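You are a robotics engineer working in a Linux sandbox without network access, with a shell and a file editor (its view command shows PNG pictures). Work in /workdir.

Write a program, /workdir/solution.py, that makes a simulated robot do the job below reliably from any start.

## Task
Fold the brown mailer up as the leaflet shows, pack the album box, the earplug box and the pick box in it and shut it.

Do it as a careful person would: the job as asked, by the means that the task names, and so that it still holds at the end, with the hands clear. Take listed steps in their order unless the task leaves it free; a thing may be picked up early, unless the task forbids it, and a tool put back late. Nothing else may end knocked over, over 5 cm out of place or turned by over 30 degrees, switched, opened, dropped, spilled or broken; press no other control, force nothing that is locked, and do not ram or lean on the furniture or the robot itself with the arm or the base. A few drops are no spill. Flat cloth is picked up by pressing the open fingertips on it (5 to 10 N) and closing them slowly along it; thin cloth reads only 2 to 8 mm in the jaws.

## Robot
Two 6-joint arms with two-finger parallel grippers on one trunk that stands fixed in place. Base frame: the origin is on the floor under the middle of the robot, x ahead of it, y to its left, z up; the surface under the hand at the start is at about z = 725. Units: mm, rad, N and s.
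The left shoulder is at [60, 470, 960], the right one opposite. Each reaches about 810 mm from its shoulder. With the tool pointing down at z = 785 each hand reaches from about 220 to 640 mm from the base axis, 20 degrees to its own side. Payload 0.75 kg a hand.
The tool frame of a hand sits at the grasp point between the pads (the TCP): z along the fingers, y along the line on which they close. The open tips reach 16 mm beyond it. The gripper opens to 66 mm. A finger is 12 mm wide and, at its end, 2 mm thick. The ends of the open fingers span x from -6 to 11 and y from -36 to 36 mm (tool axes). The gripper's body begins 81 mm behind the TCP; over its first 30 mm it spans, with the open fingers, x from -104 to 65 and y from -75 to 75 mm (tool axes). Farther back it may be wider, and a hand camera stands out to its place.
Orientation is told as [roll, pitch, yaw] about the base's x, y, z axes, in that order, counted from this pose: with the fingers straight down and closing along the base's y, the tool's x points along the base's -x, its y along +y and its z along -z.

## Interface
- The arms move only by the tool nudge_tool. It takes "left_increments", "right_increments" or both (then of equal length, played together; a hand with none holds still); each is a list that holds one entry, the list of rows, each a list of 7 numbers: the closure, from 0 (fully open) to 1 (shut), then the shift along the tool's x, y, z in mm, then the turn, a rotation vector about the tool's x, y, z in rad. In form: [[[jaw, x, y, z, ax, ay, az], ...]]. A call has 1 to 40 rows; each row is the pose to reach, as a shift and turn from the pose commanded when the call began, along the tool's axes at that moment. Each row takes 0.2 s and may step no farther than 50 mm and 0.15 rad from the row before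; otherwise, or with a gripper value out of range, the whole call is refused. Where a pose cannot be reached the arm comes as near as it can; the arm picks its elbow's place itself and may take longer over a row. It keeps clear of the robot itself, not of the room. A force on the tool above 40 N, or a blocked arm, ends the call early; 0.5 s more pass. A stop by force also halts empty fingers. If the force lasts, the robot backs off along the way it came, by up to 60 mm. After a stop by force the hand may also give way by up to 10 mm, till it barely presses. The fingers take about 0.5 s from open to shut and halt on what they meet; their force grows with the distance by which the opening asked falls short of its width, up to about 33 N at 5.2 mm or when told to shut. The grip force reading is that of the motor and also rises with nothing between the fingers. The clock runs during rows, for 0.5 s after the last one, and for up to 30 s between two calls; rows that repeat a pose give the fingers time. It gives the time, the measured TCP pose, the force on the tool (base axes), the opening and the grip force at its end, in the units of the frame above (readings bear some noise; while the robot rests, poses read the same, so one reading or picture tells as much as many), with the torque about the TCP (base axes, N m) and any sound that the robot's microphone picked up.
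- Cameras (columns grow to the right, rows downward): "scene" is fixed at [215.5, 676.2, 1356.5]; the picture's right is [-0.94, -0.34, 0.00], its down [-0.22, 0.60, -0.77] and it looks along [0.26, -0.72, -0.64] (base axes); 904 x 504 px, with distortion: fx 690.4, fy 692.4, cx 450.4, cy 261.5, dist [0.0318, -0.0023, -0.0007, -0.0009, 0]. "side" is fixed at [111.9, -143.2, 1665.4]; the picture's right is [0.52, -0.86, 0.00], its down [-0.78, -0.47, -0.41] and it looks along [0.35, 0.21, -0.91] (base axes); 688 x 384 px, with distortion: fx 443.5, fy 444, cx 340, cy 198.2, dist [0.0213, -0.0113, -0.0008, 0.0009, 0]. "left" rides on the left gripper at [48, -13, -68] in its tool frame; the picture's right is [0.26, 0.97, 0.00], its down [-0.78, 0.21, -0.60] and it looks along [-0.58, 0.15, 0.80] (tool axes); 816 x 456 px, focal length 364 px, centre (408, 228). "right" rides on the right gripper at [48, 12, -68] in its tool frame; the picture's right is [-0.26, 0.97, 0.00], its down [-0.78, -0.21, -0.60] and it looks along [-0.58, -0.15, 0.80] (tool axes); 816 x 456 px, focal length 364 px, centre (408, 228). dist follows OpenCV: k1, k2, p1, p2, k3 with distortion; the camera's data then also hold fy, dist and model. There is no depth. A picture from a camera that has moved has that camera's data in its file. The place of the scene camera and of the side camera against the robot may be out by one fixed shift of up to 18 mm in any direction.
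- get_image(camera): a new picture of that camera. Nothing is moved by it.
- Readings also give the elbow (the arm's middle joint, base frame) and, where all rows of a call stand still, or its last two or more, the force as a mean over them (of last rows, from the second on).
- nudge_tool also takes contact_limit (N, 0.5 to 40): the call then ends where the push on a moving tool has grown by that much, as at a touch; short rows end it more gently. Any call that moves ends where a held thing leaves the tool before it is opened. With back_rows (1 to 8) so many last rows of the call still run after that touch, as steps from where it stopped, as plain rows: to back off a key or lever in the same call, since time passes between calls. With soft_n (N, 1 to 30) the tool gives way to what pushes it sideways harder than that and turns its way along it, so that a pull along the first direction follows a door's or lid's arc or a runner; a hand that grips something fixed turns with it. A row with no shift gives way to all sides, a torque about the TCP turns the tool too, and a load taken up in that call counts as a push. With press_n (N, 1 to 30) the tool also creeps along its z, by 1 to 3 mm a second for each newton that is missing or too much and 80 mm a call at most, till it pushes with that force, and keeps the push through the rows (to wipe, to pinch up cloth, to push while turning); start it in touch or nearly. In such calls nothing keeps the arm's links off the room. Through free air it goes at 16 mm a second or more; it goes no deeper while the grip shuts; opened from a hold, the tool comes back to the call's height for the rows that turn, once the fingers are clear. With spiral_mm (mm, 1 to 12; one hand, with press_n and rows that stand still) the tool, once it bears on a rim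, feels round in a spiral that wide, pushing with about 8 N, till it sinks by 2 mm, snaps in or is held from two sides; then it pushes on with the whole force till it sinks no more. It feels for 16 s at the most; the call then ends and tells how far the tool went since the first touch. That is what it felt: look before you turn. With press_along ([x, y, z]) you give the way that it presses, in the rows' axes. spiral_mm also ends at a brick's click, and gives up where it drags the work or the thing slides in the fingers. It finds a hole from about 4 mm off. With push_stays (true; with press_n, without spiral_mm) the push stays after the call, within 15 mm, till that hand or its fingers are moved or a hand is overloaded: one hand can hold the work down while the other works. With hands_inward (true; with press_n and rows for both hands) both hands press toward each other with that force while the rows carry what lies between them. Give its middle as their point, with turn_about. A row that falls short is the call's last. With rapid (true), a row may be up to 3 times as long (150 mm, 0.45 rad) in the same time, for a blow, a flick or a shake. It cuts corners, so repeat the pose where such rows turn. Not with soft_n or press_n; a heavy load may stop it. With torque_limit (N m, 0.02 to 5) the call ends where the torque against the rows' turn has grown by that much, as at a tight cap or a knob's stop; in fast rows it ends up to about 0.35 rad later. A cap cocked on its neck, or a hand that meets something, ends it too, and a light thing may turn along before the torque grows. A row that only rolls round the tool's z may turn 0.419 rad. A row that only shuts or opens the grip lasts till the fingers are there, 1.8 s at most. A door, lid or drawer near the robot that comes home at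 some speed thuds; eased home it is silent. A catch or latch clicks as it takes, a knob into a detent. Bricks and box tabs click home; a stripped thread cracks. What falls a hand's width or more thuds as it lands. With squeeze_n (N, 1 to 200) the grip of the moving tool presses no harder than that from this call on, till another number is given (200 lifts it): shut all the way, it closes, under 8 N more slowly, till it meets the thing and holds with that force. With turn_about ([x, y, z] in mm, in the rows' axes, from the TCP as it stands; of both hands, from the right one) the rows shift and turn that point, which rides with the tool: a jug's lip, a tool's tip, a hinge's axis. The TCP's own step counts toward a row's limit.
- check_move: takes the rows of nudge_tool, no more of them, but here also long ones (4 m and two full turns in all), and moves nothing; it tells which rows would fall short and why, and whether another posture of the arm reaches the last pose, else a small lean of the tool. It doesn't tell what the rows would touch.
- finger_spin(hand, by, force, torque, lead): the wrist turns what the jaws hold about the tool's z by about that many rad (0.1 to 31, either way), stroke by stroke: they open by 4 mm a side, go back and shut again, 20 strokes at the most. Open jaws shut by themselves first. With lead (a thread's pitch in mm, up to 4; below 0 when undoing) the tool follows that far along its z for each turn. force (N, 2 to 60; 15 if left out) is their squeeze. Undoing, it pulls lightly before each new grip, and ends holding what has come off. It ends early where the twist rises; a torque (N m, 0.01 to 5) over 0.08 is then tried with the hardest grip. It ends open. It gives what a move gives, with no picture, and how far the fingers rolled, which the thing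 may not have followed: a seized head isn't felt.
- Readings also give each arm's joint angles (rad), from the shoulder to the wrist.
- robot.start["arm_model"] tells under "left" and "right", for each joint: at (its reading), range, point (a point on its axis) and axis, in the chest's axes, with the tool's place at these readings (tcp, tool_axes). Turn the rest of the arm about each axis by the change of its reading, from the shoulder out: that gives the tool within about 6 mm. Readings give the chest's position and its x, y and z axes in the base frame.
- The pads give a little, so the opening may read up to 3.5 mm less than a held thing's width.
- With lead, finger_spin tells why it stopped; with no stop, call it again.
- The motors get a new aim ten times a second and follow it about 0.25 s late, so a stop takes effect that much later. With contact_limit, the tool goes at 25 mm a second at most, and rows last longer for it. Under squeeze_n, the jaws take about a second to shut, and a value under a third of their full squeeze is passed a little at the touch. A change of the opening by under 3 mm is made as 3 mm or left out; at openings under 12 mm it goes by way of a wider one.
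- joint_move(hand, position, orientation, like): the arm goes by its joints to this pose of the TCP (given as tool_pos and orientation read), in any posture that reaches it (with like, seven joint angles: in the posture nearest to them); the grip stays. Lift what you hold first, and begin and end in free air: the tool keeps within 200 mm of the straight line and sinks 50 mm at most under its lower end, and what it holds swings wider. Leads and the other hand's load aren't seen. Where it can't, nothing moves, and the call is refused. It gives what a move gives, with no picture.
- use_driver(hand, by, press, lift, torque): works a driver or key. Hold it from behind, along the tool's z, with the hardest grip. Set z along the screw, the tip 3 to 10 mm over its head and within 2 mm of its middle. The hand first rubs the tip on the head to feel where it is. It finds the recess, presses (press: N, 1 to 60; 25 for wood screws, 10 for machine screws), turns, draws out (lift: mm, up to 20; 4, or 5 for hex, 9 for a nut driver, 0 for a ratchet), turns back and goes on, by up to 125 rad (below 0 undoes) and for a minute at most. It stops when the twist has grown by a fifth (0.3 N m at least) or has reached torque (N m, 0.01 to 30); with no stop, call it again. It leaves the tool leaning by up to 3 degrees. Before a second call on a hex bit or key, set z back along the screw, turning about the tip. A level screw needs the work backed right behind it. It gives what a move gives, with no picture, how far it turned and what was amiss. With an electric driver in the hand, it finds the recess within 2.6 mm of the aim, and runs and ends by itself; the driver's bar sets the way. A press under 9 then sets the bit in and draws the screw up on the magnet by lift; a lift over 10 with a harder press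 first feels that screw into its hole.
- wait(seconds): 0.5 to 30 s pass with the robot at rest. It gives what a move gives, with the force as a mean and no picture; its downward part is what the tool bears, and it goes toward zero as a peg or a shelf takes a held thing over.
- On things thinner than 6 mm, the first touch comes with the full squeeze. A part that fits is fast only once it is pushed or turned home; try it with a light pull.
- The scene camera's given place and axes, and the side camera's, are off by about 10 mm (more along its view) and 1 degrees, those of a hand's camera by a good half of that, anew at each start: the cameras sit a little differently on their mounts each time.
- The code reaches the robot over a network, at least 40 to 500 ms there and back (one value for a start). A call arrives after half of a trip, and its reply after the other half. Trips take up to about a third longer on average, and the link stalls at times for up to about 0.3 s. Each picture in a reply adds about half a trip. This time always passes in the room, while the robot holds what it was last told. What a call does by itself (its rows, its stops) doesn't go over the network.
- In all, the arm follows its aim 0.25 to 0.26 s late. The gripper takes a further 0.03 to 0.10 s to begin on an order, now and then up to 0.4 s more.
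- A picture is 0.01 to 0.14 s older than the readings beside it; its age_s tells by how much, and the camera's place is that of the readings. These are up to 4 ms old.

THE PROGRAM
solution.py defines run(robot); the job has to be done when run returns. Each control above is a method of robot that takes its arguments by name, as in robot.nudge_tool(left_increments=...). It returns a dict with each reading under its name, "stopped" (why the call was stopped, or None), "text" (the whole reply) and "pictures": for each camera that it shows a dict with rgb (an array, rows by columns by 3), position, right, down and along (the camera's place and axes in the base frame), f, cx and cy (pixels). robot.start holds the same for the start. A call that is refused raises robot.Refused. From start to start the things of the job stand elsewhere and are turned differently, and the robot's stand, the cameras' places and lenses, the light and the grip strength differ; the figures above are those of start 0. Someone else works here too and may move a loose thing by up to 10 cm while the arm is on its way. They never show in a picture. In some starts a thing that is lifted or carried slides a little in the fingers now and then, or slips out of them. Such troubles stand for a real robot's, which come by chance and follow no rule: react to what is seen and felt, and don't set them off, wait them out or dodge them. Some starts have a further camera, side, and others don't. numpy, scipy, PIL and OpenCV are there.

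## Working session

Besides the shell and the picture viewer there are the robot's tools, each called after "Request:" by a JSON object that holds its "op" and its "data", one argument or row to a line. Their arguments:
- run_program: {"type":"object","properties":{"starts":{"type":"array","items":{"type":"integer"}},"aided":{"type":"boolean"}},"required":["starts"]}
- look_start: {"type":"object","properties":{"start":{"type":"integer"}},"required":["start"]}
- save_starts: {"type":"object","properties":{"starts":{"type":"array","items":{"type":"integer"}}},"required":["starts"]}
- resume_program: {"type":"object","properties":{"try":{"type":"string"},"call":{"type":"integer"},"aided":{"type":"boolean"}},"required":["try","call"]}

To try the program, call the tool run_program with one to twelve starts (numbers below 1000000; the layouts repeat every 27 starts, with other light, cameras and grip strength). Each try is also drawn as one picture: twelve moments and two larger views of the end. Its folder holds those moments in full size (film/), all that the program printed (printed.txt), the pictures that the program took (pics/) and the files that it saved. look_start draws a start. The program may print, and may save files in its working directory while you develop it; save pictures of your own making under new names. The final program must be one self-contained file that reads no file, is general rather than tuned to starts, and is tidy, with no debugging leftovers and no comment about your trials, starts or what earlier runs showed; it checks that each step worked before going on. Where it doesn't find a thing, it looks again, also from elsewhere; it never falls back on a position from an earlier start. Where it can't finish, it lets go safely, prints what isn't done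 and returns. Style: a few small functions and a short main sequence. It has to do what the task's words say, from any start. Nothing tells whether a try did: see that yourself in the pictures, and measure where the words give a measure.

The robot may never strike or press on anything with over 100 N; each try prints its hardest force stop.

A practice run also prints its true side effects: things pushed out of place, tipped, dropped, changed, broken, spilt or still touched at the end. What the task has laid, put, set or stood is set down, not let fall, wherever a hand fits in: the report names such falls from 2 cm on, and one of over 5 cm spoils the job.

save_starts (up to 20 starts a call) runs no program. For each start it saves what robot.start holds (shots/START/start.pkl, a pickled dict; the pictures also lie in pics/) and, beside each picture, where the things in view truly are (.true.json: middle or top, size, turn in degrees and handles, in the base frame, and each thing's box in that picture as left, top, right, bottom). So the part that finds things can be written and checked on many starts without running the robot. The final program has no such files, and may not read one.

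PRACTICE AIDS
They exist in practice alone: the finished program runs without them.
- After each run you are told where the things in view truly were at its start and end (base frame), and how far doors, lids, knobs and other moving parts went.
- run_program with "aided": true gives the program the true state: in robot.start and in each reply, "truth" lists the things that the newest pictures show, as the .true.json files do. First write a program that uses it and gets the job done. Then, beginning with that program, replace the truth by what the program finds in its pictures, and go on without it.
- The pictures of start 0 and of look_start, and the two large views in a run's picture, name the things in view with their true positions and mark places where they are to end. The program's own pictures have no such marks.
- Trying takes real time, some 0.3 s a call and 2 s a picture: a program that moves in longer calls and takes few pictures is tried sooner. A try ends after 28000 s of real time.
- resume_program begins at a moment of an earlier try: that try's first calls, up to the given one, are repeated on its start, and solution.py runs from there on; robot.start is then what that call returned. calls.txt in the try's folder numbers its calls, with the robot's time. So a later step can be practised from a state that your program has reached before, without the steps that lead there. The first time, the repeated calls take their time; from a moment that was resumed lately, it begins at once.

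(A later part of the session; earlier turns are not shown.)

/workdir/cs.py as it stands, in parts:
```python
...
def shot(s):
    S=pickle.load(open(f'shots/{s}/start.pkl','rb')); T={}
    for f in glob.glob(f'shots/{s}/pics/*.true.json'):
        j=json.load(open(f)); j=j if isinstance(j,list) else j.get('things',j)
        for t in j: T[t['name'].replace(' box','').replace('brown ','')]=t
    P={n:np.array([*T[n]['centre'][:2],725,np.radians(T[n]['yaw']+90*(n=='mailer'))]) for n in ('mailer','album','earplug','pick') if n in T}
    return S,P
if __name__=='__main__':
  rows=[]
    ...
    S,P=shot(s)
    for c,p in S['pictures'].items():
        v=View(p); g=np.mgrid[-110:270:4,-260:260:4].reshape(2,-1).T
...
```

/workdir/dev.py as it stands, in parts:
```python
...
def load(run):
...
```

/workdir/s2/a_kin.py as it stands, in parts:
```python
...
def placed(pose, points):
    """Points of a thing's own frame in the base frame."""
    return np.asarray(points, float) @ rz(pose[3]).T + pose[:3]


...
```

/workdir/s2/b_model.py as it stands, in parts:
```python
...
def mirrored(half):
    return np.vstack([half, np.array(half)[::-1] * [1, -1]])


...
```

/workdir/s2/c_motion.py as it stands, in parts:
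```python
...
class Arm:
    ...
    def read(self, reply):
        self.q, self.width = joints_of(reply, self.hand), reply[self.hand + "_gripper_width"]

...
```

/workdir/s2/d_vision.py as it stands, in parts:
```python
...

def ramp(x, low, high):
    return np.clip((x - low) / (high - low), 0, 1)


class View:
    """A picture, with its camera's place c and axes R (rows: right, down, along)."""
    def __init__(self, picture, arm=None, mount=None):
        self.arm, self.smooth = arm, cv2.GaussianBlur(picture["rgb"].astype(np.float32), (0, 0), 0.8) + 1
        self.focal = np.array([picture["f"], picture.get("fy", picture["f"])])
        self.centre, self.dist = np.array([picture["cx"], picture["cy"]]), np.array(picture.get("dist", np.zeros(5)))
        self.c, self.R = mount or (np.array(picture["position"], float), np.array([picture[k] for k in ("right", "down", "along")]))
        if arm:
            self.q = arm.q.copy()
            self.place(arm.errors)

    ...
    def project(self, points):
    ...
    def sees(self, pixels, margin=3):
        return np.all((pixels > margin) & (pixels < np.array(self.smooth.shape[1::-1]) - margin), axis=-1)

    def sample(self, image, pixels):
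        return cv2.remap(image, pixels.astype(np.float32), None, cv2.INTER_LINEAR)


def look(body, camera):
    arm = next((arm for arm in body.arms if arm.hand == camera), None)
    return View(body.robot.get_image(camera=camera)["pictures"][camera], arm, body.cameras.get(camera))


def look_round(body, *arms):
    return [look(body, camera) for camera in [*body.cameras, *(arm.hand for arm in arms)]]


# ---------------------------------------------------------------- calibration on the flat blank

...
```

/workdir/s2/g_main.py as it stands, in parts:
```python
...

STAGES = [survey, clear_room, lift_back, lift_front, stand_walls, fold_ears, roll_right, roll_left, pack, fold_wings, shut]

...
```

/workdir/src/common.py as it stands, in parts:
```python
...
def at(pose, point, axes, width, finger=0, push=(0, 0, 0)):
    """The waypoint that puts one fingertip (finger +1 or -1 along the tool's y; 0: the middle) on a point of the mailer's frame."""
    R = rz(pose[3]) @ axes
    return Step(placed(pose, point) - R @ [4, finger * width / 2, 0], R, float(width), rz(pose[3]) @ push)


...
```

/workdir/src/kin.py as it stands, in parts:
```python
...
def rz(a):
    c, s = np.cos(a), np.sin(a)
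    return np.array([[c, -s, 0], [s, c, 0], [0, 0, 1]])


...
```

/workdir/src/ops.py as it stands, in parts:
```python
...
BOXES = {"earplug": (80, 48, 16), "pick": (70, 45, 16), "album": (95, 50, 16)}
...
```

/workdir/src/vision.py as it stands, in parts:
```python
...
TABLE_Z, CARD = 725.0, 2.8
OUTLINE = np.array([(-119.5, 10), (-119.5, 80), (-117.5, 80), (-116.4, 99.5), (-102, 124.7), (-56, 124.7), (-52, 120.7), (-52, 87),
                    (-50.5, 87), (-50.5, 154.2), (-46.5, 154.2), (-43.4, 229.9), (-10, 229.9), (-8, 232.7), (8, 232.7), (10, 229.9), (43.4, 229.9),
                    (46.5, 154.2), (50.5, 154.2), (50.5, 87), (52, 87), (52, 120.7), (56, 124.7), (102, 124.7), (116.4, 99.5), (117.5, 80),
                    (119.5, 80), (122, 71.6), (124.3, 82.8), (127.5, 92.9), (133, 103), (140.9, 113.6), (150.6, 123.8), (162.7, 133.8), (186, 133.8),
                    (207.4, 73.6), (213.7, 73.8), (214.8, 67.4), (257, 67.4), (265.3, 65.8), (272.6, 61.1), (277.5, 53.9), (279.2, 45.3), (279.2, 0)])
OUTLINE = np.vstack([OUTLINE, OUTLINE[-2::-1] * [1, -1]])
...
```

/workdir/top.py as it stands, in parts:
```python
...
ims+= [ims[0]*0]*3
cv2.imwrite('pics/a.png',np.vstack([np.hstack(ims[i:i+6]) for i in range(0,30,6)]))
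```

```bash
cd /workdir; cat > chroma.py <<'E'
from cs import *
def tints(rgb):
    sm=cv2.GaussianBlur(rgb.astype(np.float32),(0,0),0.8)+3
    lg=np.log(sm); rg,gb,lum=lg[...,0]-lg[...,1],lg[...,1]-lg[...,2],sm.mean(2)
    rb=rg+gb
    ok=(rb>-0.15)&(rb<0.45)&(abs(rg-0.4*rb)<0.1); ok&=lum>0.65*np.percentile(lum[ok],95); ok&=rb<np.percentile(rb[ok],15)+0.12
    return rg-np.median(rg[ok]),gb-np.median(gb[ok]),lum/np.median(lum[ok])
if __name__=='__main__':
  H=np.zeros((2,260,260,3)); N=np.zeros((2,260,260))
  g=np.mgrid[230:620:2.5,-400:400:2.5]; G=np.dstack([g[0],g[1],np.full_like(g[0],730)])
  for s in range(47):
    S,P=shot(s)
    for c,p in S['pictures'].items():
        v=View(p); a,b,l=tints(p['rgb']); px=v.project(G); ok=v.sees(px); I=px[ok].round().astype(int)
        A,B,Lm=a[I[:,1],I[:,0]],b[I[:,1],I[:,0]],l[I[:,1],I[:,0]]; col=p['rgb'][I[:,1],I[:,0]]
        for k,(X,Y) in enumerate([(A*80+150,170-B*80),((A+B)*80+130,259-Lm*180)]):
            m=(Lm>0.15)|(k==1); i=Y.clip(0,259).astype(int)[m]; j=X.clip(0,259).astype(int)[m]; np.add.at(H[k],(i,j),col[m]); np.add.at(N[k],(i,j),1)
  out=[]
  for k in (0,1):
    im=H[k]/np.maximum(N[k],1)[...,None]*np.clip(np.log10(N[k]+1)/2,0,1)[...,None]*1.2; im=cv2.resize(im.clip(0,255).astype(np.uint8)[:,:,::-1],None,fx=2.5,fy=2.5,interpolation=cv2.INTER_NEAREST)
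    for t in np.arange(-1.5,1.6,0.5):
        x=int((t*80+(150,130)[k])*2.5); cv2.line(im,(x,0),(x,650),(90,90,90),1); cv2.putText(im,f'{t}',(x+2,645),0,0.4,(255,255,255))
        y=int(((170-t*80),(259-t*180))[k]*2.5); cv2.line(im,(0,y),(650,y),(90,90,90),1); cv2.putText(im,f'{t}',(2,y-2),0,0.4,(255,255,255))
    out.append(im)
  cv2.imwrite('pics/a.png',np.hstack(out))
E
python3 chroma.py
```

```text
(no output)
```

View /workdir/pics/a.png

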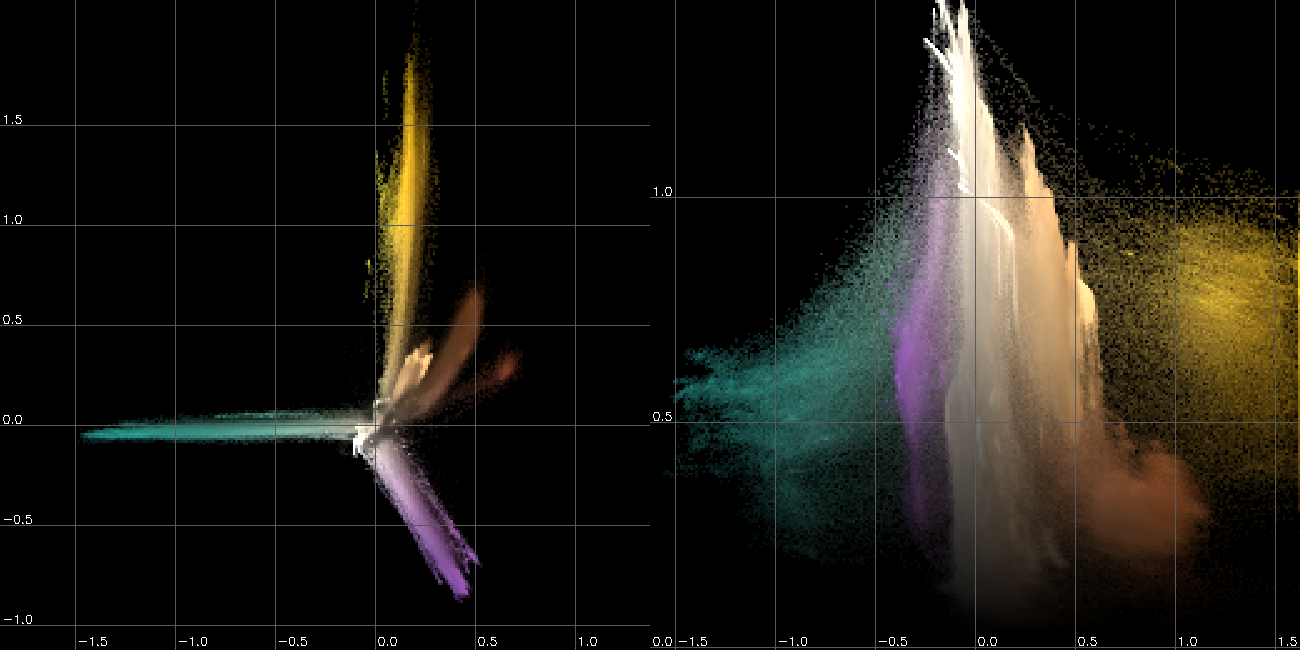

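```bash
cd /workdir; python3 - <<'E'
s=open('s2/d_vision.py').read()
s=s.replace('''def ramp(x, low, high):
    return np.clip((x - low) / (high - low), 0, 1)

''','''# Each thing's hue against the table's white and its tolerance (degrees), and the saturation that tells it from the table.
TINTS = {"mailer": (58, 15, 0.15), "earplug": (182, 18, 0.25), "pick": (84, 11, 0.36), "album": (-61, 22, 0.22)}


def ramp(x, low, high):
    return np.clip((x - low) / (high - low), 0, 1)


def against_table(image):
    """Hue, saturation and brightness, measured against the palest neutral surface in the picture."""
    logs, light = np.log(image + 2), image.mean(2)
    red, yellow = logs[..., 0] - logs[..., 1], logs[..., 1] - logs[..., 2]
    warmth = red + yellow
    pale = (abs(warmth - 0.15) < 0.3) & (abs(red - 0.4 * warmth) < 0.1)
    pale[0, 0] = True
    pale &= light >= 0.65 * np.percentile(light[pale], 95)
    pale &= warmth <= np.percentile(warmth[pale], 15) + 0.12
    red, yellow = red - np.median(red[pale]), yellow - np.median(yellow[pale])
    return np.degrees(np.arctan2(yellow, red)), np.hypot(red, yellow), light / np.median(light[pale])

''')
s=s.replace('''        if arm:
            self.q = arm.q.copy()''','''        self.hue, self.saturation, self.light = against_table(self.smooth)
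        self.table = ramp(self.saturation, 0.21, 0.09) * ramp(self.light, 0.45, 0.65)
        if arm:
            self.q = arm.q.copy()''')
s=s.replace('''        return cv2.remap(image, pixels.astype(np.float32), None, cv2.INTER_LINEAR)
''','''        return cv2.remap(image, pixels.astype(np.float32), None, cv2.INTER_LINEAR)

    def likeness(self, name):
        """How much each pixel looks like that thing, from 0 to 1."""
        hue, tolerance, saturation = TINTS[name]
        astray = abs((self.hue - hue + 180) % 360 - 180)
        return ramp(astray, 1.3 * tolerance, tolerance) * ramp(self.saturation, 0.6 * saturation, 1.4 * saturation) * ramp(self.light, 0.12, 0.2)

    def from_above(self, image, height=0):
        """An image of this view, laid on the plan of the table."""
        points = PLAN + (0, 0, height)
        return self.sample(image, self.project(points)) * ((points - self.c) @ self.R[2] > 20)
''')
s=s.replace('''def ramp(x''','''CELL = 4
PLAN = np.stack([*np.mgrid[100:740:CELL, -560:560:CELL], np.full((160, 280), TABLE_Z)], -1)


def ramp(x''').replace('0.22)}\n\n\nCELL','0.22)}\nCELL')
open('s2/d_vision.py','w').write(s)
E
cat > s2/e_find.py <<'E'


# ---------------------------------------------------------------- finding things

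def box_outline(name):
    return mirrored([(-1, 1), (1, 1)]) * BOXES[name][:2] / 2


def on_plan(pose, outline):
    """The cells of the plan that an outline covers."""
    corners = (placed(pose, np.c_[outline, np.zeros(len(outline))])[:, :2] - PLAN[0, 0, :2]) / CELL
    return cv2.fillPoly(np.zeros(PLAN.shape[:2], np.uint8), [np.round(corners[:, ::-1] * 8).astype(np.int32)], 1, shift=3)


def spot(views, name, region=1):
    """The rough pose of the flat blank or of a box, or None where it is not seen."""
    outline, height = (OUTLINE, CARD) if name == "mailer" else (box_outline(name), BOXES[name][2])
    thing = np.max([view.from_above(view.likeness(name), height) for view in views], axis=0) * region
    table = np.max([view.from_above(view.table, height) for view in views], axis=0)
    evidence = (thing - 0.5 * table * (1 - thing)).astype(np.float32)
    size, best = int(np.linalg.norm(outline, axis=1).max() / CELL) + 1, (0.25, None)
    for yaw in np.radians(np.arange(-180, 180, 4) if name == "mailer" else np.arange(-90, 90, 5)):
        corners = outline @ rz(yaw)[:2, :2].T / CELL + size
        shape = cv2.fillPoly(np.zeros((2 * size + 1,) * 2, np.float32), [np.round(corners[:, ::-1] * 8).astype(np.int32)], 1, shift=3)
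        score = cv2.filter2D(evidence, -1, shape / shape.sum(), borderType=cv2.BORDER_CONSTANT)
        if score.max() > best[0]:
            best = score.max(), np.array([*PLAN[np.unravel_index(score.argmax(), score.shape)], yaw])
    return best[1]


def table_span(views, middle):
    """How far the table reaches to the right and to the left of y = middle."""
    y, covered = PLAN[0, :, 1], 0
    for view in views:
        top = np.max([view.table, *(view.likeness(name) * (view.light > 0.45) for name in TINTS)], axis=0)
        covered = np.maximum(covered, view.from_above(top) * ((y - view.c[1]) * np.sign(y - middle) > -60))
    bare = (covered[(abs(PLAN[:, 0, 0] - 370) < 100)] > 0.5).mean(0) < 0.3
    return max(y[bare & (y < middle)], default=y[0]), min(y[bare & (y > middle)], default=y[-1])
E
cat > lib2.py <<'E'
import glob,pickle,json,os,sys
import numpy as np
np.set_printoptions(precision=2,suppress=True,linewidth=200)
def source(): return ''.join(open(f).read() for f in sorted(glob.glob('/workdir/s2/[a-y]_*.py')))
exec(compile(source().replace('STAGES = [','STAGES = lambda: ['),'lib','exec'),globals())
def shot(s):
    S=pickle.load(open(f'/workdir/shots/{s}/start.pkl','rb')); T={}
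    for f in glob.glob(f'/workdir/shots/{s}/pics/*.true.json'):
        j=json.load(open(f)); j=j if isinstance(j,list) else j.get('things',j)
        for t in j: T[t['name'].replace(' box','').replace('brown ','')]=t
    P={n:np.array([*T[n]['centre'][:2],725,np.radians(T[n]['yaw']+90*(n=='mailer'))]) for n in ('mailer','album','earplug','pick') if n in T}
    return S,P
def perr(a,b,sym=360):
    return None if a is None else np.r_[(a-b)[:2],(np.degrees(a[3]-b[3])+sym/2)%sym-sym/2]
E
cat > t1.py <<'E'
from lib2 import *
import time
E={}
for s in range(47):
    S,P=shot(s); V={c:View(p) for c,p in S['pictures'].items()}
    for key,cams in (('all',['scene','side','left','right']),('noside',['scene','left','right'])):
        vs=[V[c] for c in cams]; m=spot(vs,'mailer'); lo,hi=table_span(vs,m[1])
        E.setdefault(key+' span',[]).append((hi-lo,(hi+lo)/2,0))
        reg=(PLAN[...,1]>lo-20)&(PLAN[...,1]<hi+20)
        for n in P:
            e=perr(m if n=='mailer' else spot(vs,n,reg),P[n],360 if n=='mailer' else 180)
            if e is None or np.hypot(*e[:2])>35 or abs(e[2])>25: print(s,key,n,e)
            else: E.setdefault(key+' '+n,[]).append(e)
for k,e in E.items(): print(k,np.percentile(np.abs(e) if 'span' not in k else e,[0,10,50,90,100],axis=0).T.round().tolist())
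E
time python3 t1.py
```

```text
0 all earplug [ -7. -38.  -6.]
0 all pick [  1. -13.  87.]
0 noside earplug [ -7. -38.  -6.]
1 noside album None
1 noside pick None
2 all earplug None
2 noside earplug None
7 noside earplug None
8 noside album None
8 noside pick None
9 noside album None
13 all pick [ -9.  -3. -86.]
13 noside album [  8. -36.   5.]
13 noside pick [ -5. -11.  79.]
14 all earplug [ 19. -30.   3.]
14 noside earplug [ 19. -30.   3.]
15 all earplug None
15 noside earplug None
16 noside earplug None
17 all pick [24. 51. -6.]
17 noside mailer [22. 36.  1.]
17 noside album [27. 41.  2.]
17 noside earplug None
17 noside pick [24. 51. -6.]
19 noside album None
19 noside pick None
20 noside earplug None
22 all earplug None
22 all pick [ 15. -11. -90.]
22 noside earplug None
22 noside pick [ 15. -11. -90.]
23 all earplug [ 12. -24. -61.]
23 noside mailer [ 19. -31.   0.]
23 noside earplug [ 32. -44.   4.]
24 noside album None
24 noside pick None
26 noside album [-25. -34.  -6.]
27 all earplug None
27 noside earplug None
30 noside earplug None
32 noside album None
32 noside pick None
33 noside earplug None
34 all pick [ 8.  6. 66.]
35 noside album None
35 noside pick None
36 noside album None
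36 noside pick None
37 all pick [ 4.  5. 83.]
37 noside pick [ 4.  5. 83.]
38 all pick [ -7. -12. -35.]
38 noside earplug None
38 noside pick [ -7. -12. -35.]
39 noside album None
39 noside pick [-150. -619.   14.]
40 all earplug [ 8.  4. 89.]
40 noside album None
40 noside pick [  3.  -3. -86.]
41 all pick [-3.  0. 81.]
42 all earplug [ 9. 17. 83.]
44 all pick [ -4. -21.  49.]
45 all pick [  1.  14. -63.]
45 noside earplug [ 12. -10. -37.]
46 noside earplug None
all span [[344.0, 746.0, 772.0, 818.0, 916.0], [-124.0, -88.0, 4.0, 96.0, 228.0], [0.0, 0.0, 0.0, 0.0, 0.0]]
all mailer [[0.0, 2.0, 6.0, 14.0, 21.0], [0.0, 1.0, 6.0, 13.0, 27.0], [0.0, 0.0, 1.0, 2.0, 3.0]]
all album [[0.0, 2.0, 6.0, 14.0, 19.0], [1.0, 2.0, 8.0, 18.0, 29.0], [0.0, 1.0, 4.0, 8.0, 23.0]]
noside span [[324.0, 370.0, 740.0, 801.0, 908.0], [-306.0, -156.0, 2.0, 210.0, 266.0], [0.0, 0.0, 0.0, 0.0, 0.0]]
noside mailer [[0.0, 2.0, 6.0, 17.0, 22.0], [1.0, 2.0, 10.0, 21.0, 30.0], [0.0, 0.0, 1.0, 2.0, 5.0]]
noside album [[1.0, 2.0, 8.0, 15.0, 29.0], [0.0, 2.0, 10.0, 26.0, 29.0], [0.0, 0.0, 3.0, 11.0, 17.0]]
noside pick [[0.0, 1.0, 9.0, 19.0, 32.0], [0.0, 2.0, 8.0, 20.0, 33.0], [1.0, 2.0, 5.0, 17.0, 19.0]]
all earplug [[0.0, 2.0, 6.0, 15.0, 18.0], [0.0, 1.0, 6.0, 15.0, 25.0], [0.0, 2.0, 5.0, 12.0, 20.0]]
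all pick [[0.0, 1.0, 5.0, 14.0, 17.0], [0.0, 2.0, 8.0, 14.0, 23.0], [0.0, 2.0, 5.0, 17.0, 22.0]]
noside earplug [[0.0, 2.0, 7.0, 17.0, 27.0], [0.0, 2.0, 8.0, 25.0, 34.0], [0.0, 1.0, 4.0, 8.0, 15.0]]
real	1m50.600s
user	1m50.072s
sys	0m0.336s
```

```bash
cd /workdir; ls; wc -l s2/*; cat s2/a_kin.py s2/b_model.py
```

```text
S.pkl
S1.pkl
an1.py
an2.py
build.py
chroma.py
cs.py
d1.py
d2.py
design.py
dev.py
dry.py
fit0.py
fit1.py
fit2.py
hist.py
lib2.py
mont.py
path_clear.py
pics
rect.py
rect2.py
runs
s2
shape.py
shots
show.py
solution.py
src
start0
summ.py
t1.py
top.py
  125 s2/a_kin.py
   62 s2/b_model.py
  157 s2/c_motion.py
  165 s2/d_vision.py
   38 s2/e_find.py
  454 s2/f_ops.py
  176 s2/g_main.py
 1177 total
"""Folds a roll-end mailer with two arms, packs three small boxes in it and shuts it.

Lengths are in mm and forces in N. The mailer's frame has its origin under the middle of the base, with u toward the lid and
v to the left. A pose on the table is (x, y, z, turn about z).
"""
from collections import namedtuple

import cv2
import numpy as np
from scipy.optimize import least_squares
from scipy.spatial.transform import Rotation


class Failed(Exception):
    """A step could not be done."""


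class Stopped(Failed):
    """The robot ended a move early."""


# ---------------------------------------------------------------- geometry

DOWN = np.diag([-1.0, 1.0, -1.0])


def rx(a):
    c, s = np.cos(a), np.sin(a)
    return np.array([[1, 0, 0], [0, c, -s], [0, s, c]])


def ry(a):
    c, s = np.cos(a), np.sin(a)
    return np.array([[c, 0, s], [0, 1, 0], [-s, 0, c]])


def rz(a):
    c, s = np.cos(a), np.sin(a)
    return np.array([[c, -s, 0], [s, c, 0], [0, 0, 1]])


def rotvec(R):
    return cv2.Rodrigues(np.ascontiguousarray(R, float))[0].ravel()


def rotmat(w):
    return cv2.Rodrigues(np.asarray(w, float))[0]


def tool(yaw=0.0, lean=0.0, toward=0.0):
    """Tool axes: turned by yaw, then leant so that the hand's body moves toward that bearing (all in degrees)."""
    yaw, lean, toward = np.radians([yaw, lean, toward])
    return rotmat(lean * np.array([-np.sin(toward), np.cos(toward), 0])) @ rz(yaw) @ DOWN


def placed(pose, points):
    """Points of a thing's own frame in the base frame."""
    return np.asarray(points, float) @ rz(pose[3]).T + pose[:3]


# ---------------------------------------------------------------- kinematics

SIDE = {"left": 1, "right": -1}
UPPER_ARM, FOREARM, HAND, TIP = np.array([59.55, 0.0, 300.0]), 300.0, 199.7, 16.0
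JOINT_RANGE = np.array([[-3.05, 3.05], [-1.81, 1.22], [0.035, 3.1], [-3.05, 3.05], [-1.83, 2.19], [-3.05, 3.05]])


def shoulder(hand):
    return np.array([60.0, 470.0 * SIDE[hand], 960.0])


def joints_of(reply, hand):
    q, s = reply[hand + "_joint angles"], -SIDE[hand]
    return np.array([s * q[0], q[1], q[3], s * q[4], q[5], s * q[6]])


def chain(hand, q):
    """The joints' axes, points on them, and the TCP's place and axes."""
    turret = rz(q[0])
    upper = turret @ ry(q[1])
    fore = upper @ ry(q[2])
    rolled = fore @ rz(q[3])
    R = rolled @ ry(q[4]) @ rz(q[5])
    start = shoulder(hand)
    elbow = start + upper @ UPPER_ARM
    wrist = elbow + FOREARM * fore[:, 2]
    axes = np.array([turret[:, 2], turret[:, 1], turret[:, 1], fore[:, 2], rolled[:, 1], R[:, 2]])
    return axes, np.array([start, start, elbow, wrist, wrist, wrist]), wrist + HAND * R[:, 2], R


def fk(hand, q):
    return chain(hand, q)[2:]


def ik(hand, p, R):
    w = p - HAND * R[:, 2] - shoulder(hand)
    upper, lean = np.linalg.norm(UPPER_ARM), np.arctan2(UPPER_ARM[0], UPPER_ARM[2])
    bend = np.arccos(np.clip((w @ w - upper ** 2 - FOREARM ** 2) / (2 * upper * FOREARM), -1, 1))
    q0 = np.arctan2(w[1], w[0])
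    q1 = np.arctan2(np.hypot(w[0], w[1]), w[2]) - np.arctan2(FOREARM * np.sin(bend), upper + FOREARM * np.cos(bend)) - lean
    q2 = bend + lean
    W = (rz(q0) @ ry(q1 + q2)).T @ R
    return np.array([q0, q1, q2, np.arctan2(W[1, 2], W[0, 2]), np.arccos(np.clip(W[2, 2], -1, 1)), np.arctan2(W[2, 1], -W[2, 0])])


def gravity_torque(hand, q):
    """The rough torque (N m) that the arm's own weight puts on each joint."""
    axes, points, _, R = chain(hand, q)
    links = [((points[1] + points[2]) / 2, 0.8, 2), ((points[2] + points[3]) / 2, 1.2, 4), (points[3] + R @ [-15, 0, 95], 0.85, 6)]
    torque = np.zeros(6)
    for centre, mass, n in links:
        lever = (centre - points[:n]) / 1000
        torque[:n] += 9.81 * mass * (axes[:n, 1] * lever[:, 0] - axes[:n, 0] * lever[:, 1])
    return torque


def joint_error(hand, q, errors):
    """What the joints' offsets and the links' sag add to the readings q."""
    error = errors[:6].copy()
    error[1:3] += errors[6:8] * gravity_torque(hand, q)[1:3]
    return error


def true_pose(hand, q, errors):
    return fk(hand, q + joint_error(hand, q, errors))


# ---------------------------------------------------------------- the things

TABLE_Z, CARD = 725.0, 2.8
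BOXES = {"earplug": (80, 48, 16), "pick": (70, 45, 16), "album": (95, 50, 16)}


def mirrored(half):
    return np.vstack([half, np.array(half)[::-1] * [1, -1]])


def panels():
    """For each panel: its parent, a point of its crease, the way that it lies from there, and its outline on the flat blank."""
    table = {
        "base": (None, (0, 0), (1, 0), mirrored([(-50.4, 83), (50.4, 83)])),
        "front": ("base", (-49, 0), (-1, 0), mirrored([(-119.5, 80), (-49, 80)])),
        "back": ("base", (49, 0), (1, 0), mirrored([(49, 80), (120, 80)])),
        "lid": ("back", (120, 0), (1, 0), mirrored([(120, 72), (214.4, 72)])),
        "tuck": ("lid", (214.4, 0), (1, 0), mirrored([(214.4, 67.4), (257, 67.4), (265.3, 65.8), (272.6, 61.1), (277.5, 53.9), (279.2, 45.3)]))}
    halves = [
        ("front ear", "front", 80, [(-117.5, 80), (-116.4, 99.5), (-102, 124.7), (-56, 124.7), (-52, 120.7), (-52, 80)]),
        ("back ear", "back", 80, [(52, 80), (52, 120.7), (56, 124.7), (102, 124.7), (116.4, 99.5), (117.5, 80)]),
        ("wing", "lid", 72, [(122, 72), (127.5, 92.9), (133, 103), (140.9, 113.6), (150.6, 123.8), (162.7, 133.8), (186, 133.8), (207.4, 72)]),
        ("outer", "base", 83, [(-50.5, 83), (-50.5, 154.4), (50.5, 154.4), (50.5, 83)]),
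        ("top", "outer", 154.4, [(-46.5, 154.4), (-46.5, 161), (46.5, 161), (46.5, 154.4)]),
        ("inner", "top", 161, [(-46.5, 161), (-43.4, 229.9), (43.4, 229.9), (46.5, 161)])]
    for side in SIDE.values():
        for name, parent, v, outline in halves:
            table[name, side] = (parent if parent in table else (parent, side), (0, v * side), (0, side), np.array(outline) * [1, side])
    return table


PANELS = panels()
OUTLINE = mirrored([(-119.5, 10), (-119.5, 80), (-117.5, 80), (-116.4, 99.5), (-102, 124.7), (-56, 124.7), (-52, 120.7), (-52, 87),
                    (-50.5, 87), (-50.5, 154.2), (-46.5, 154.2), (-43.4, 229.9), (-10, 229.9), (-8, 232.7), (8, 232.7), (10, 229.9),
                    (43.4, 229.9), (46.5, 154.2), (50.5, 154.2), (50.5, 87), (52, 87), (52, 120.7), (56, 124.7), (102, 124.7),
                    (116.4, 99.5), (117.5, 80), (119.5, 80), (122, 71.6), (124.3, 82.8), (127.5, 92.9), (133, 103), (140.9, 113.6),
                    (150.6, 123.8), (162.7, 133.8), (186, 133.8), (207.4, 73.6), (213.7, 73.8), (214.8, 67.4), (257, 67.4),
                    (265.3, 65.8), (272.6, 61.1), (277.5, 53.9), (279.2, 45.3)])


def folded(angles, panel, points):
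    """Where points of a panel of the flat blank get to when the creases have these angles (degrees)."""
    points = np.asarray(points, float)
    while panel != "base":
        parent, crease, direction, _ = PANELS[panel]
        if angles.get(panel):
            pivot = np.array([*crease, CARD / 2])
            points = (points - pivot) @ rotmat(np.radians(angles[panel]) * np.array([direction[1], -direction[0], 0])).T + pivot
        panel = parent
    return points


def face(angles, panel, point, force=0.0):
    """A point on a panel's outer face, and the push that folds the panel from there."""
    place, inside = folded(angles, panel, [(*point, 0), (*point, 1)])
    return place, force * (inside - place)


def prism(outline, height):
    return np.array([(*point, z) for z in (0, height) for point in outline], float)
```

```bash
cd /workdir; cat s2/c_motion.py
```

```text
# ---------------------------------------------------------------- motion

SAG = np.array([0, 2.25, 2.6, 15, 20, 0]) / 1000
FRICTION = np.array([4.5, 6.0, 10.5, 5.0, 5.0, 7.0]) / 1000
FRICTION_PER_LOAD = np.array([0, 0.85, 0, 0, 0, 0]) / 1000
STIFFNESS = np.array([55.0, 250.0, 220.0, 80.0, 80.0, 30.0])

# A waypoint: the place between the fingertips, the tool's axes, the opening, and the push of the fingertips.
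Step = namedtuple("Step", "p R width push", defaults=[np.zeros(3)])


class Arm:
    """One arm, with a model of its errors and of its soft joints."""

    def __init__(self, body, hand):
        self.body, self.hand, self.side = body, hand, SIDE[hand]
        self.errors, self.lag, self.sense = np.zeros(14), np.zeros((2, 6)), np.zeros(6)
        self.read(body.robot.start)
        self.resync()

    def read(self, reply):
        self.q, self.width = joints_of(reply, self.hand), reply[self.hand + "_gripper_width"]

    def resync(self):
        self.sent = fk(self.hand, self.q)
        self.goal = Step(*self.pose(), self.width)

    def pose(self):
        p, R = true_pose(self.hand, self.q, self.errors)
        return p + TIP * R[:, 2], R

    def joints(self, step):
        """The joint readings at which the fingertips really are at this waypoint."""
        q = ik(self.hand, step.p - TIP * step.R[:, 2], step.R)
        return q - joint_error(self.hand, q, self.errors)

    def step_at(self, q, width):
        p, R = true_pose(self.hand, q, self.errors)
        return Step(p + TIP * R[:, 2], R, width)

    def aim(self, q, sense, push):
        """The joint command that brings the soft joints to q, turning in that sense, with the fingertips pushing so."""
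        load = gravity_torque(self.hand, q)
        axes, points, p, R = chain(self.hand, q)
        strain = np.cross(axes, (p + TIP * R[:, 2] - points) / 1000) @ push / STIFFNESS
        learnt = self.lag.mean(0) + sense * (self.lag[1] - self.lag[0]) / 2
        return q - SAG * load + sense * (FRICTION + FRICTION_PER_LOAD * abs(load)) + learnt + strain

    def commands(self, steps):
        """Joint commands and openings that follow these waypoints."""
        last, sense = (self.joints(self.goal), self.sense) if self.goal.push.any() else (self.q.copy(), np.zeros(6))
        out = []
        for step in steps:
            q = self.joints(step)
            turns = abs(q - last) > 0.0012
            sense, last = np.where(turns, np.sign(q - last), sense), np.where(turns, q, last)
            out.append((self.aim(q, sense, step.push), step.width))
        self.sense, self.goal = sense, steps[-1]
        return out

    def learn(self):
        """Takes note of how far each joint stays behind after a move through free air."""
        miss = self.joints(self.goal) - self.q
        for j in np.flatnonzero(self.sense):
            self.lag[int(self.sense[j] > 0), j] += 0.3 * np.clip(miss[j], -0.006, 0.006)

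    def ease(self, step):
        """How far, roughly in degrees, a waypoint is from the arm's limits and from a straight wrist."""
        q = self.joints(step)
        reach = np.linalg.norm(UPPER_ARM) + FOREARM - np.linalg.norm(step.p - (TIP + HAND) * step.R[:, 2] - shoulder(self.hand))
        return min(reach, np.degrees(min(q[4] - 0.1, *(q - JOINT_RANGE[:, 0]), *(JOINT_RANGE[:, 1] - q))))

    def move(self, path, speed=100, **options):
        self.body.move({self: path}, speed, **options)

    def travel(self, step, speed=220):
        self.body.travel({self: step}, speed)


def blend(a, b, t):
    return Step(a.p + t * (b.p - a.p), a.R @ rotmat(t * rotvec(a.R.T @ b.R)), a.width + t * (b.width - a.width), a.push + t * (b.push - a.push))


def span(a, b):
    return max(np.linalg.norm(b.p - a.p), 330 * np.linalg.norm(rotvec(a.R.T @ b.R)), abs(b.width - a.width) / 2, np.linalg.norm(b.push - a.push), 0.01)


def timed(paths, speed):
    """Cuts paths with equally many waypoints into rows that are played together, easing in and out."""
    spans = np.max([[span(a, b) for a, b in zip(path, path[1:])] for path in paths], axis=0)
    marks = np.r_[0, np.cumsum(spans)]
    stride, done, stops = speed / 5, 0.0, []
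    while done < marks[-1]:
        done += min(stride, max(0.6 * (marks[-1] - done), 2.0), max(1.5 * done, 0.5 * stride))
        stops.append(done)
    parts = np.interp(stops, marks, np.arange(len(marks)))
    index = np.minimum(parts.astype(int), len(spans) - 1)
    return [[blend(path[i], path[i + 1], part - i) for part, i in zip(parts, index)] for path in paths]


class Body:
    """Both arms, and what is known of the things on the table."""

    def __init__(self, robot):
        self.robot, self.heard = robot, ""
        self.left, self.right = self.arms = [Arm(self, hand) for hand in SIDE]
        self.mailer, self.angles, self.boxes, self.table = None, {}, {}, None
        self.cameras = {name: None for name in robot.start["pictures"] if name not in SIDE}

    def take(self, reply):
        for arm in self.arms:
            arm.read(reply)
        self.heard = reply.get("heard") or ""
        return reply

    def send(self, commands, **options):
        for first in range(0, len(next(iter(commands.values()))), 40):
            rows = {arm.hand + "_increments": [[]] for arm in commands}
            for arm, command in commands.items():
                p0, R0 = arm.sent
                for q, width in command[first:first + 40]:
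                    arm.sent = p, R = fk(arm.hand, q)
                    row = [np.clip(1 - width / 66, 0, 1), *(R0.T @ (p - p0)), *rotvec(R0.T @ R)]
                    rows[arm.hand + "_increments"][0].append([round(float(x), 5) for x in row])
            stopped = self.take(self.robot.nudge_tool(**rows, **options))["stopped"]
            if stopped:
                for arm in commands:
                    arm.resync()
                raise Stopped(stopped)

    def move(self, paths, speed=100, free=False, hold=0, rest=True, **options):
        """Moves each arm through its waypoints. Free moves touch nothing; with rest, the joints' friction is let off at the end."""
        count = max(map(len, paths.values()))
        rows = timed([[arm.goal, *path, *path[-1:] * (count - len(path))] for arm, path in paths.items()], speed)
        commands = {}
        for arm, steps in zip(paths, rows):
            commands[arm] = arm.commands(steps + steps[-1:] * (1 + hold))
            if rest:
                commands[arm].append((arm.aim(arm.joints(arm.goal), arm.sense / 2, arm.goal.push), arm.goal.width))
        self.send(commands, **options)
        if free:
            for arm in paths:
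                arm.learn()

    def travel(self, goals, speed=220):
        """Takes hands through free air to these waypoints, by their joints."""
        paths = {arm: [arm.step_at(q, goal.width) for q in np.linspace(arm.joints(arm.goal), arm.joints(goal), 13)[1:-1]] + [goal]
                 for arm, goal in goals.items()}
        self.move(paths, speed, free=True)

    def jump(self, arm, step):
        """Goes to a waypoint in free air; from then on the commanded pose is known exactly."""
        arm.sent, arm.goal = fk(arm.hand, arm.aim(arm.joints(step), 0, step.push)), step
        angles = Rotation.from_matrix(arm.sent[1] @ DOWN).as_euler("xyz")
        self.take(self.robot.joint_move(hand=arm.hand, position=arm.sent[0].tolist(), orientation=angles.tolist()))
```

```bash
cd /workdir; cat s2/d_vision.py s2/e_find.py
```

```text
# ---------------------------------------------------------------- pictures

HAND_CAMERA = {hand: (np.array([47.6, -12.7 * s, -67.5]),
                      np.array([[0.256 * s, 0.967, 0], [-0.776, 0.2055 * s, -0.5965], [-0.5765, 0.1527 * s, 0.8027]]))
               for hand, s in SIDE.items()}


# Each thing's hue against the table's white and its tolerance (degrees), and the saturation that tells it from the table.
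TINTS = {"mailer": (58, 15, 0.15), "earplug": (182, 18, 0.25), "pick": (84, 11, 0.36), "album": (-61, 22, 0.22)}
CELL = 4
PLAN = np.stack([*np.mgrid[100:740:CELL, -560:560:CELL], np.full((160, 280), TABLE_Z)], -1)


def ramp(x, low, high):
    return np.clip((x - low) / (high - low), 0, 1)


def against_table(image):
    """Hue, saturation and brightness, measured against the palest neutral surface in the picture."""
    logs, light = np.log(image + 2), image.mean(2)
    red, yellow = logs[..., 0] - logs[..., 1], logs[..., 1] - logs[..., 2]
    warmth = red + yellow
    pale = (abs(warmth - 0.15) < 0.3) & (abs(red - 0.4 * warmth) < 0.1)
    pale[0, 0] = True
    pale &= light >= 0.65 * np.percentile(light[pale], 95)
    pale &= warmth <= np.percentile(warmth[pale], 15) + 0.12
    red, yellow = red - np.median(red[pale]), yellow - np.median(yellow[pale])
    return np.degrees(np.arctan2(yellow, red)), np.hypot(red, yellow), light / np.median(light[pale])


class View:
    """A picture, with its camera's place c and axes R (rows: right, down, along)."""

    def __init__(self, picture, arm=None, mount=None):
        self.arm, self.smooth = arm, cv2.GaussianBlur(picture["rgb"].astype(np.float32), (0, 0), 0.8) + 1
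        self.focal = np.array([picture["f"], picture.get("fy", picture["f"])])
        self.centre, self.dist = np.array([picture["cx"], picture["cy"]]), np.array(picture.get("dist", np.zeros(5)))
        self.c, self.R = mount or (np.array(picture["position"], float), np.array([picture[k] for k in ("right", "down", "along")]))
        self.hue, self.saturation, self.light = against_table(self.smooth)
        self.table = ramp(self.saturation, 0.21, 0.09) * ramp(self.light, 0.45, 0.65)
        if arm:
            self.q = arm.q.copy()
            self.place(arm.errors)

    def place(self, errors):
        p, R = true_pose(self.arm.hand, self.q, errors)
        offset, axes = HAND_CAMERA[self.arm.hand]
        self.c, self.R = p + R @ (offset + errors[8:11]), axes @ rotmat(errors[11:14]) @ R.T

    def project(self, points):
        local = (points - self.c) @ self.R.T
        depth = np.maximum(local[..., 2], 5.0)
        x, y = local[..., 0] / depth, local[..., 1] / depth
        if self.dist.any():
            k1, k2, p1, p2, k3 = self.dist
            r2 = np.minimum(x * x + y * y, 2.0)
            gain = 1 + r2 * (k1 + r2 * (k2 + r2 * k3))
            x, y = x * gain + 2 * p1 * x * y + p2 * (r2 + 2 * x * x), y * gain + p1 * (r2 + 2 * y * y) + 2 * p2 * x * y
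        return np.stack([x, y], -1) * self.focal + self.centre

    def sees(self, pixels, margin=3):
        return np.all((pixels > margin) & (pixels < np.array(self.smooth.shape[1::-1]) - margin), axis=-1)

    def sample(self, image, pixels):
        return cv2.remap(image, pixels.astype(np.float32), None, cv2.INTER_LINEAR)

    def likeness(self, name):
        """How much each pixel looks like that thing, from 0 to 1."""
        hue, tolerance, saturation = TINTS[name]
        astray = abs((self.hue - hue + 180) % 360 - 180)
        return ramp(astray, 1.3 * tolerance, tolerance) * ramp(self.saturation, 0.6 * saturation, 1.4 * saturation) * ramp(self.light, 0.12, 0.2)

    def from_above(self, image, height=0):
        """An image of this view, laid on the plan of the table."""
        points = PLAN + (0, 0, height)
        return self.sample(image, self.project(points)) * ((points - self.c) @ self.R[2] > 20)


def look(body, camera):
    arm = next((arm for arm in body.arms if arm.hand == camera), None)
    return View(body.robot.get_image(camera=camera)["pictures"][camera], arm, body.cameras.get(camera))


def look_round(body, *arms):
    return [look(body, camera) for camera in [*body.cameras, *(arm.hand for arm in arms)]]


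# ---------------------------------------------------------------- calibration on the flat blank

def rim_samples(polygon, step=5):
    points, outward = [], []
    for a, b in zip(polygon, np.roll(polygon, -1, 0)):
        length = np.linalg.norm(b - a)
        if length > 7 and max(a[0], b[0]) > -119 or length > 30:
            for t in np.linspace(2.5 / length, 1 - 2.5 / length, int(length / step) + 1):
                points.append([*(a + t * (b - a)), 0])
                outward.append([(a - b)[1] / length, (b - a)[0] / length, 0])
    return np.array(points), np.array(outward)


RIM, RIM_OUT = rim_samples(OUTLINE)
ERROR_SPREAD = np.array([0.02, 0.015, 0.015, 0.04, 0.04, 0.04, 0.001, 0.002, 4, 4, 8, 0.008, 0.008, 0.008])


def blank_edges(view, pose, radius):
    """Finds the blank's rim within radius pixels of where it is expected: its points, normals and places in the picture."""
    out = RIM_OUT @ rz(pose[3]).T
    own = RIM + np.outer(((view.c - placed(pose, RIM)) * out).sum(1) < 0, [0, 0, CARD])
    points = placed(pose, own)
    expected = view.project(points)
    along = view.project(points + np.cross(out, [0, 0, 1])) - expected
    normal = along[:, ::-1] * [-1, 1] / (np.linalg.norm(along, axis=1)[:, None] + 1e-9)
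    normal *= np.sign(((view.project(points + out) - expected) * normal).sum(1))[:, None]
    steps = np.arange(-radius - 7, radius + 7.01, 0.5)
    colour = view.sample(view.smooth, expected[:, None] + steps[:, None] * normal[:, None]) + 1
    rise, inner, outer = colour[:, 16:-12, 2] - colour[:, 12:-16, 2], colour[:, :-28], colour[:, 24:-4]
    browner = np.log(inner[..., 0] / inner[..., 2] * outer[..., 2] / outer[..., 0]) > 0.2
    score = rise * (browner & (inner[..., 0] > 0.4 * outer[..., 0]) & (outer[..., 2] > inner[..., 2])) * np.exp(-0.5 * (steps[14:-14] / radius) ** 2)
    i, j = np.arange(len(own)), np.clip(score.argmax(1), 1, rise.shape[1] - 2)
    fine = np.clip(0.5 * (rise[i, j - 1] - rise[i, j + 1]) / np.minimum(rise[i, j - 1] - 2 * rise[i, j] + rise[i, j + 1], -1e-3), -1, 1)
    found = expected + normal * (steps[14:-14][j] + 0.5 * fine)[:, None]
    good = (score[i, j] > 8) & view.sees(expected) & view.sees(found) & ((points - view.c) @ view.R[2] > 20)
    return own[good], normal[good], found[good]


def edge_misses(view, pose, edges):
    own, normal, found = edges
    return ((view.project(placed(pose, own)) - found) * normal).sum(1)


def match_blank(view, pose, radii):
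    """Shifts the view's camera till the blank's rim fits the picture, and returns the rim as found."""
    for radius in radii:
        edges, c, R = blank_edges(view, pose, radius), view.c, view.R

        def misses(x):
            view.c, view.R = c + x[3:], R @ rotmat(x[:3] / 300)
            return np.r_[edge_misses(view, pose, edges), x * 0.02]
        miss = misses(least_squares(misses, np.zeros(6), loss="cauchy", f_scale=max(radius / 6, 0.5), max_nfev=20).x)
    return tuple(e[abs(miss[:-6]) < 1.2] for e in edges)


def calibrate(body, sightings):
    """Fits the arms' errors and the blank's pose to the rims found in the hands' views; returns the misfit in pixels."""
    def unpack(x):
        pose = np.array([*(body.mailer[:2] + x[:2]), TABLE_Z + x[2], body.mailer[3] + x[3] / 200])
        return pose, dict(zip(body.arms, x[4:].reshape(2, -1) * ERROR_SPREAD))

    def misses(x):
        pose, errors = unpack(x)
        for view, _ in sightings:
            view.place(errors[view.arm])
        return np.concatenate([x[4:], x[:4] / [20, 20, 0.5, 20], *(0.5 * edge_misses(view, pose, edges) for view, edges in sightings)])
    x = np.r_[np.zeros(4), np.ravel([arm.errors / ERROR_SPREAD for arm in body.arms])]
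    for loss in ("linear", "soft_l1"):
        x = least_squares(misses, x, loss=loss, f_scale=2, max_nfev=8).x
    misfit = 2 * np.sqrt(np.mean(misses(x)[len(x):] ** 2))
    body.mailer, errors = unpack(x)
    for arm in body.arms:
        q = arm.joints(arm.goal)
        arm.errors = errors[arm]
        arm.goal = arm.step_at(q, arm.goal.width)
    return misfit


# ---------------------------------------------------------------- finding things

def box_outline(name):
    return mirrored([(-1, 1), (1, 1)]) * BOXES[name][:2] / 2


def on_plan(pose, outline):
    """The cells of the plan that an outline covers."""
    corners = (placed(pose, np.c_[outline, np.zeros(len(outline))])[:, :2] - PLAN[0, 0, :2]) / CELL
    return cv2.fillPoly(np.zeros(PLAN.shape[:2], np.uint8), [np.round(corners[:, ::-1] * 8).astype(np.int32)], 1, shift=3)


def spot(views, name, region=1):
    """The rough pose of the flat blank or of a box, or None where it is not seen."""
    outline, height = (OUTLINE, CARD) if name == "mailer" else (box_outline(name), BOXES[name][2])
    thing = np.max([view.from_above(view.likeness(name), height) for view in views], axis=0) * region
    table = np.max([view.from_above(view.table, height) for view in views], axis=0)
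    evidence = (thing - 0.5 * table * (1 - thing)).astype(np.float32)
    size, best = int(np.linalg.norm(outline, axis=1).max() / CELL) + 1, (0.25, None)
    for yaw in np.radians(np.arange(-180, 180, 4) if name == "mailer" else np.arange(-90, 90, 5)):
        corners = outline @ rz(yaw)[:2, :2].T / CELL + size
        shape = cv2.fillPoly(np.zeros((2 * size + 1,) * 2, np.float32), [np.round(corners[:, ::-1] * 8).astype(np.int32)], 1, shift=3)
        score = cv2.filter2D(evidence, -1, shape / shape.sum(), borderType=cv2.BORDER_CONSTANT)
        if score.max() > best[0]:
            best = score.max(), np.array([*PLAN[np.unravel_index(score.argmax(), score.shape)], yaw])
    return best[1]


def table_span(views, middle):
    """How far the table reaches to the right and to the left of y = middle."""
    y, covered = PLAN[0, :, 1], 0
    for view in views:
        top = np.max([view.table, *(view.likeness(name) * (view.light > 0.45) for name in TINTS)], axis=0)
        covered = np.maximum(covered, view.from_above(top) * ((y - view.c[1]) * np.sign(y - middle) > -60))
    bare = (covered[(abs(PLAN[:, 0, 0] - 370) < 100)] > 0.5).mean(0) < 0.3
    return max(y[bare & (y < middle)], default=y[0]), min(y[bare & (y > middle)], default=y[-1])
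```

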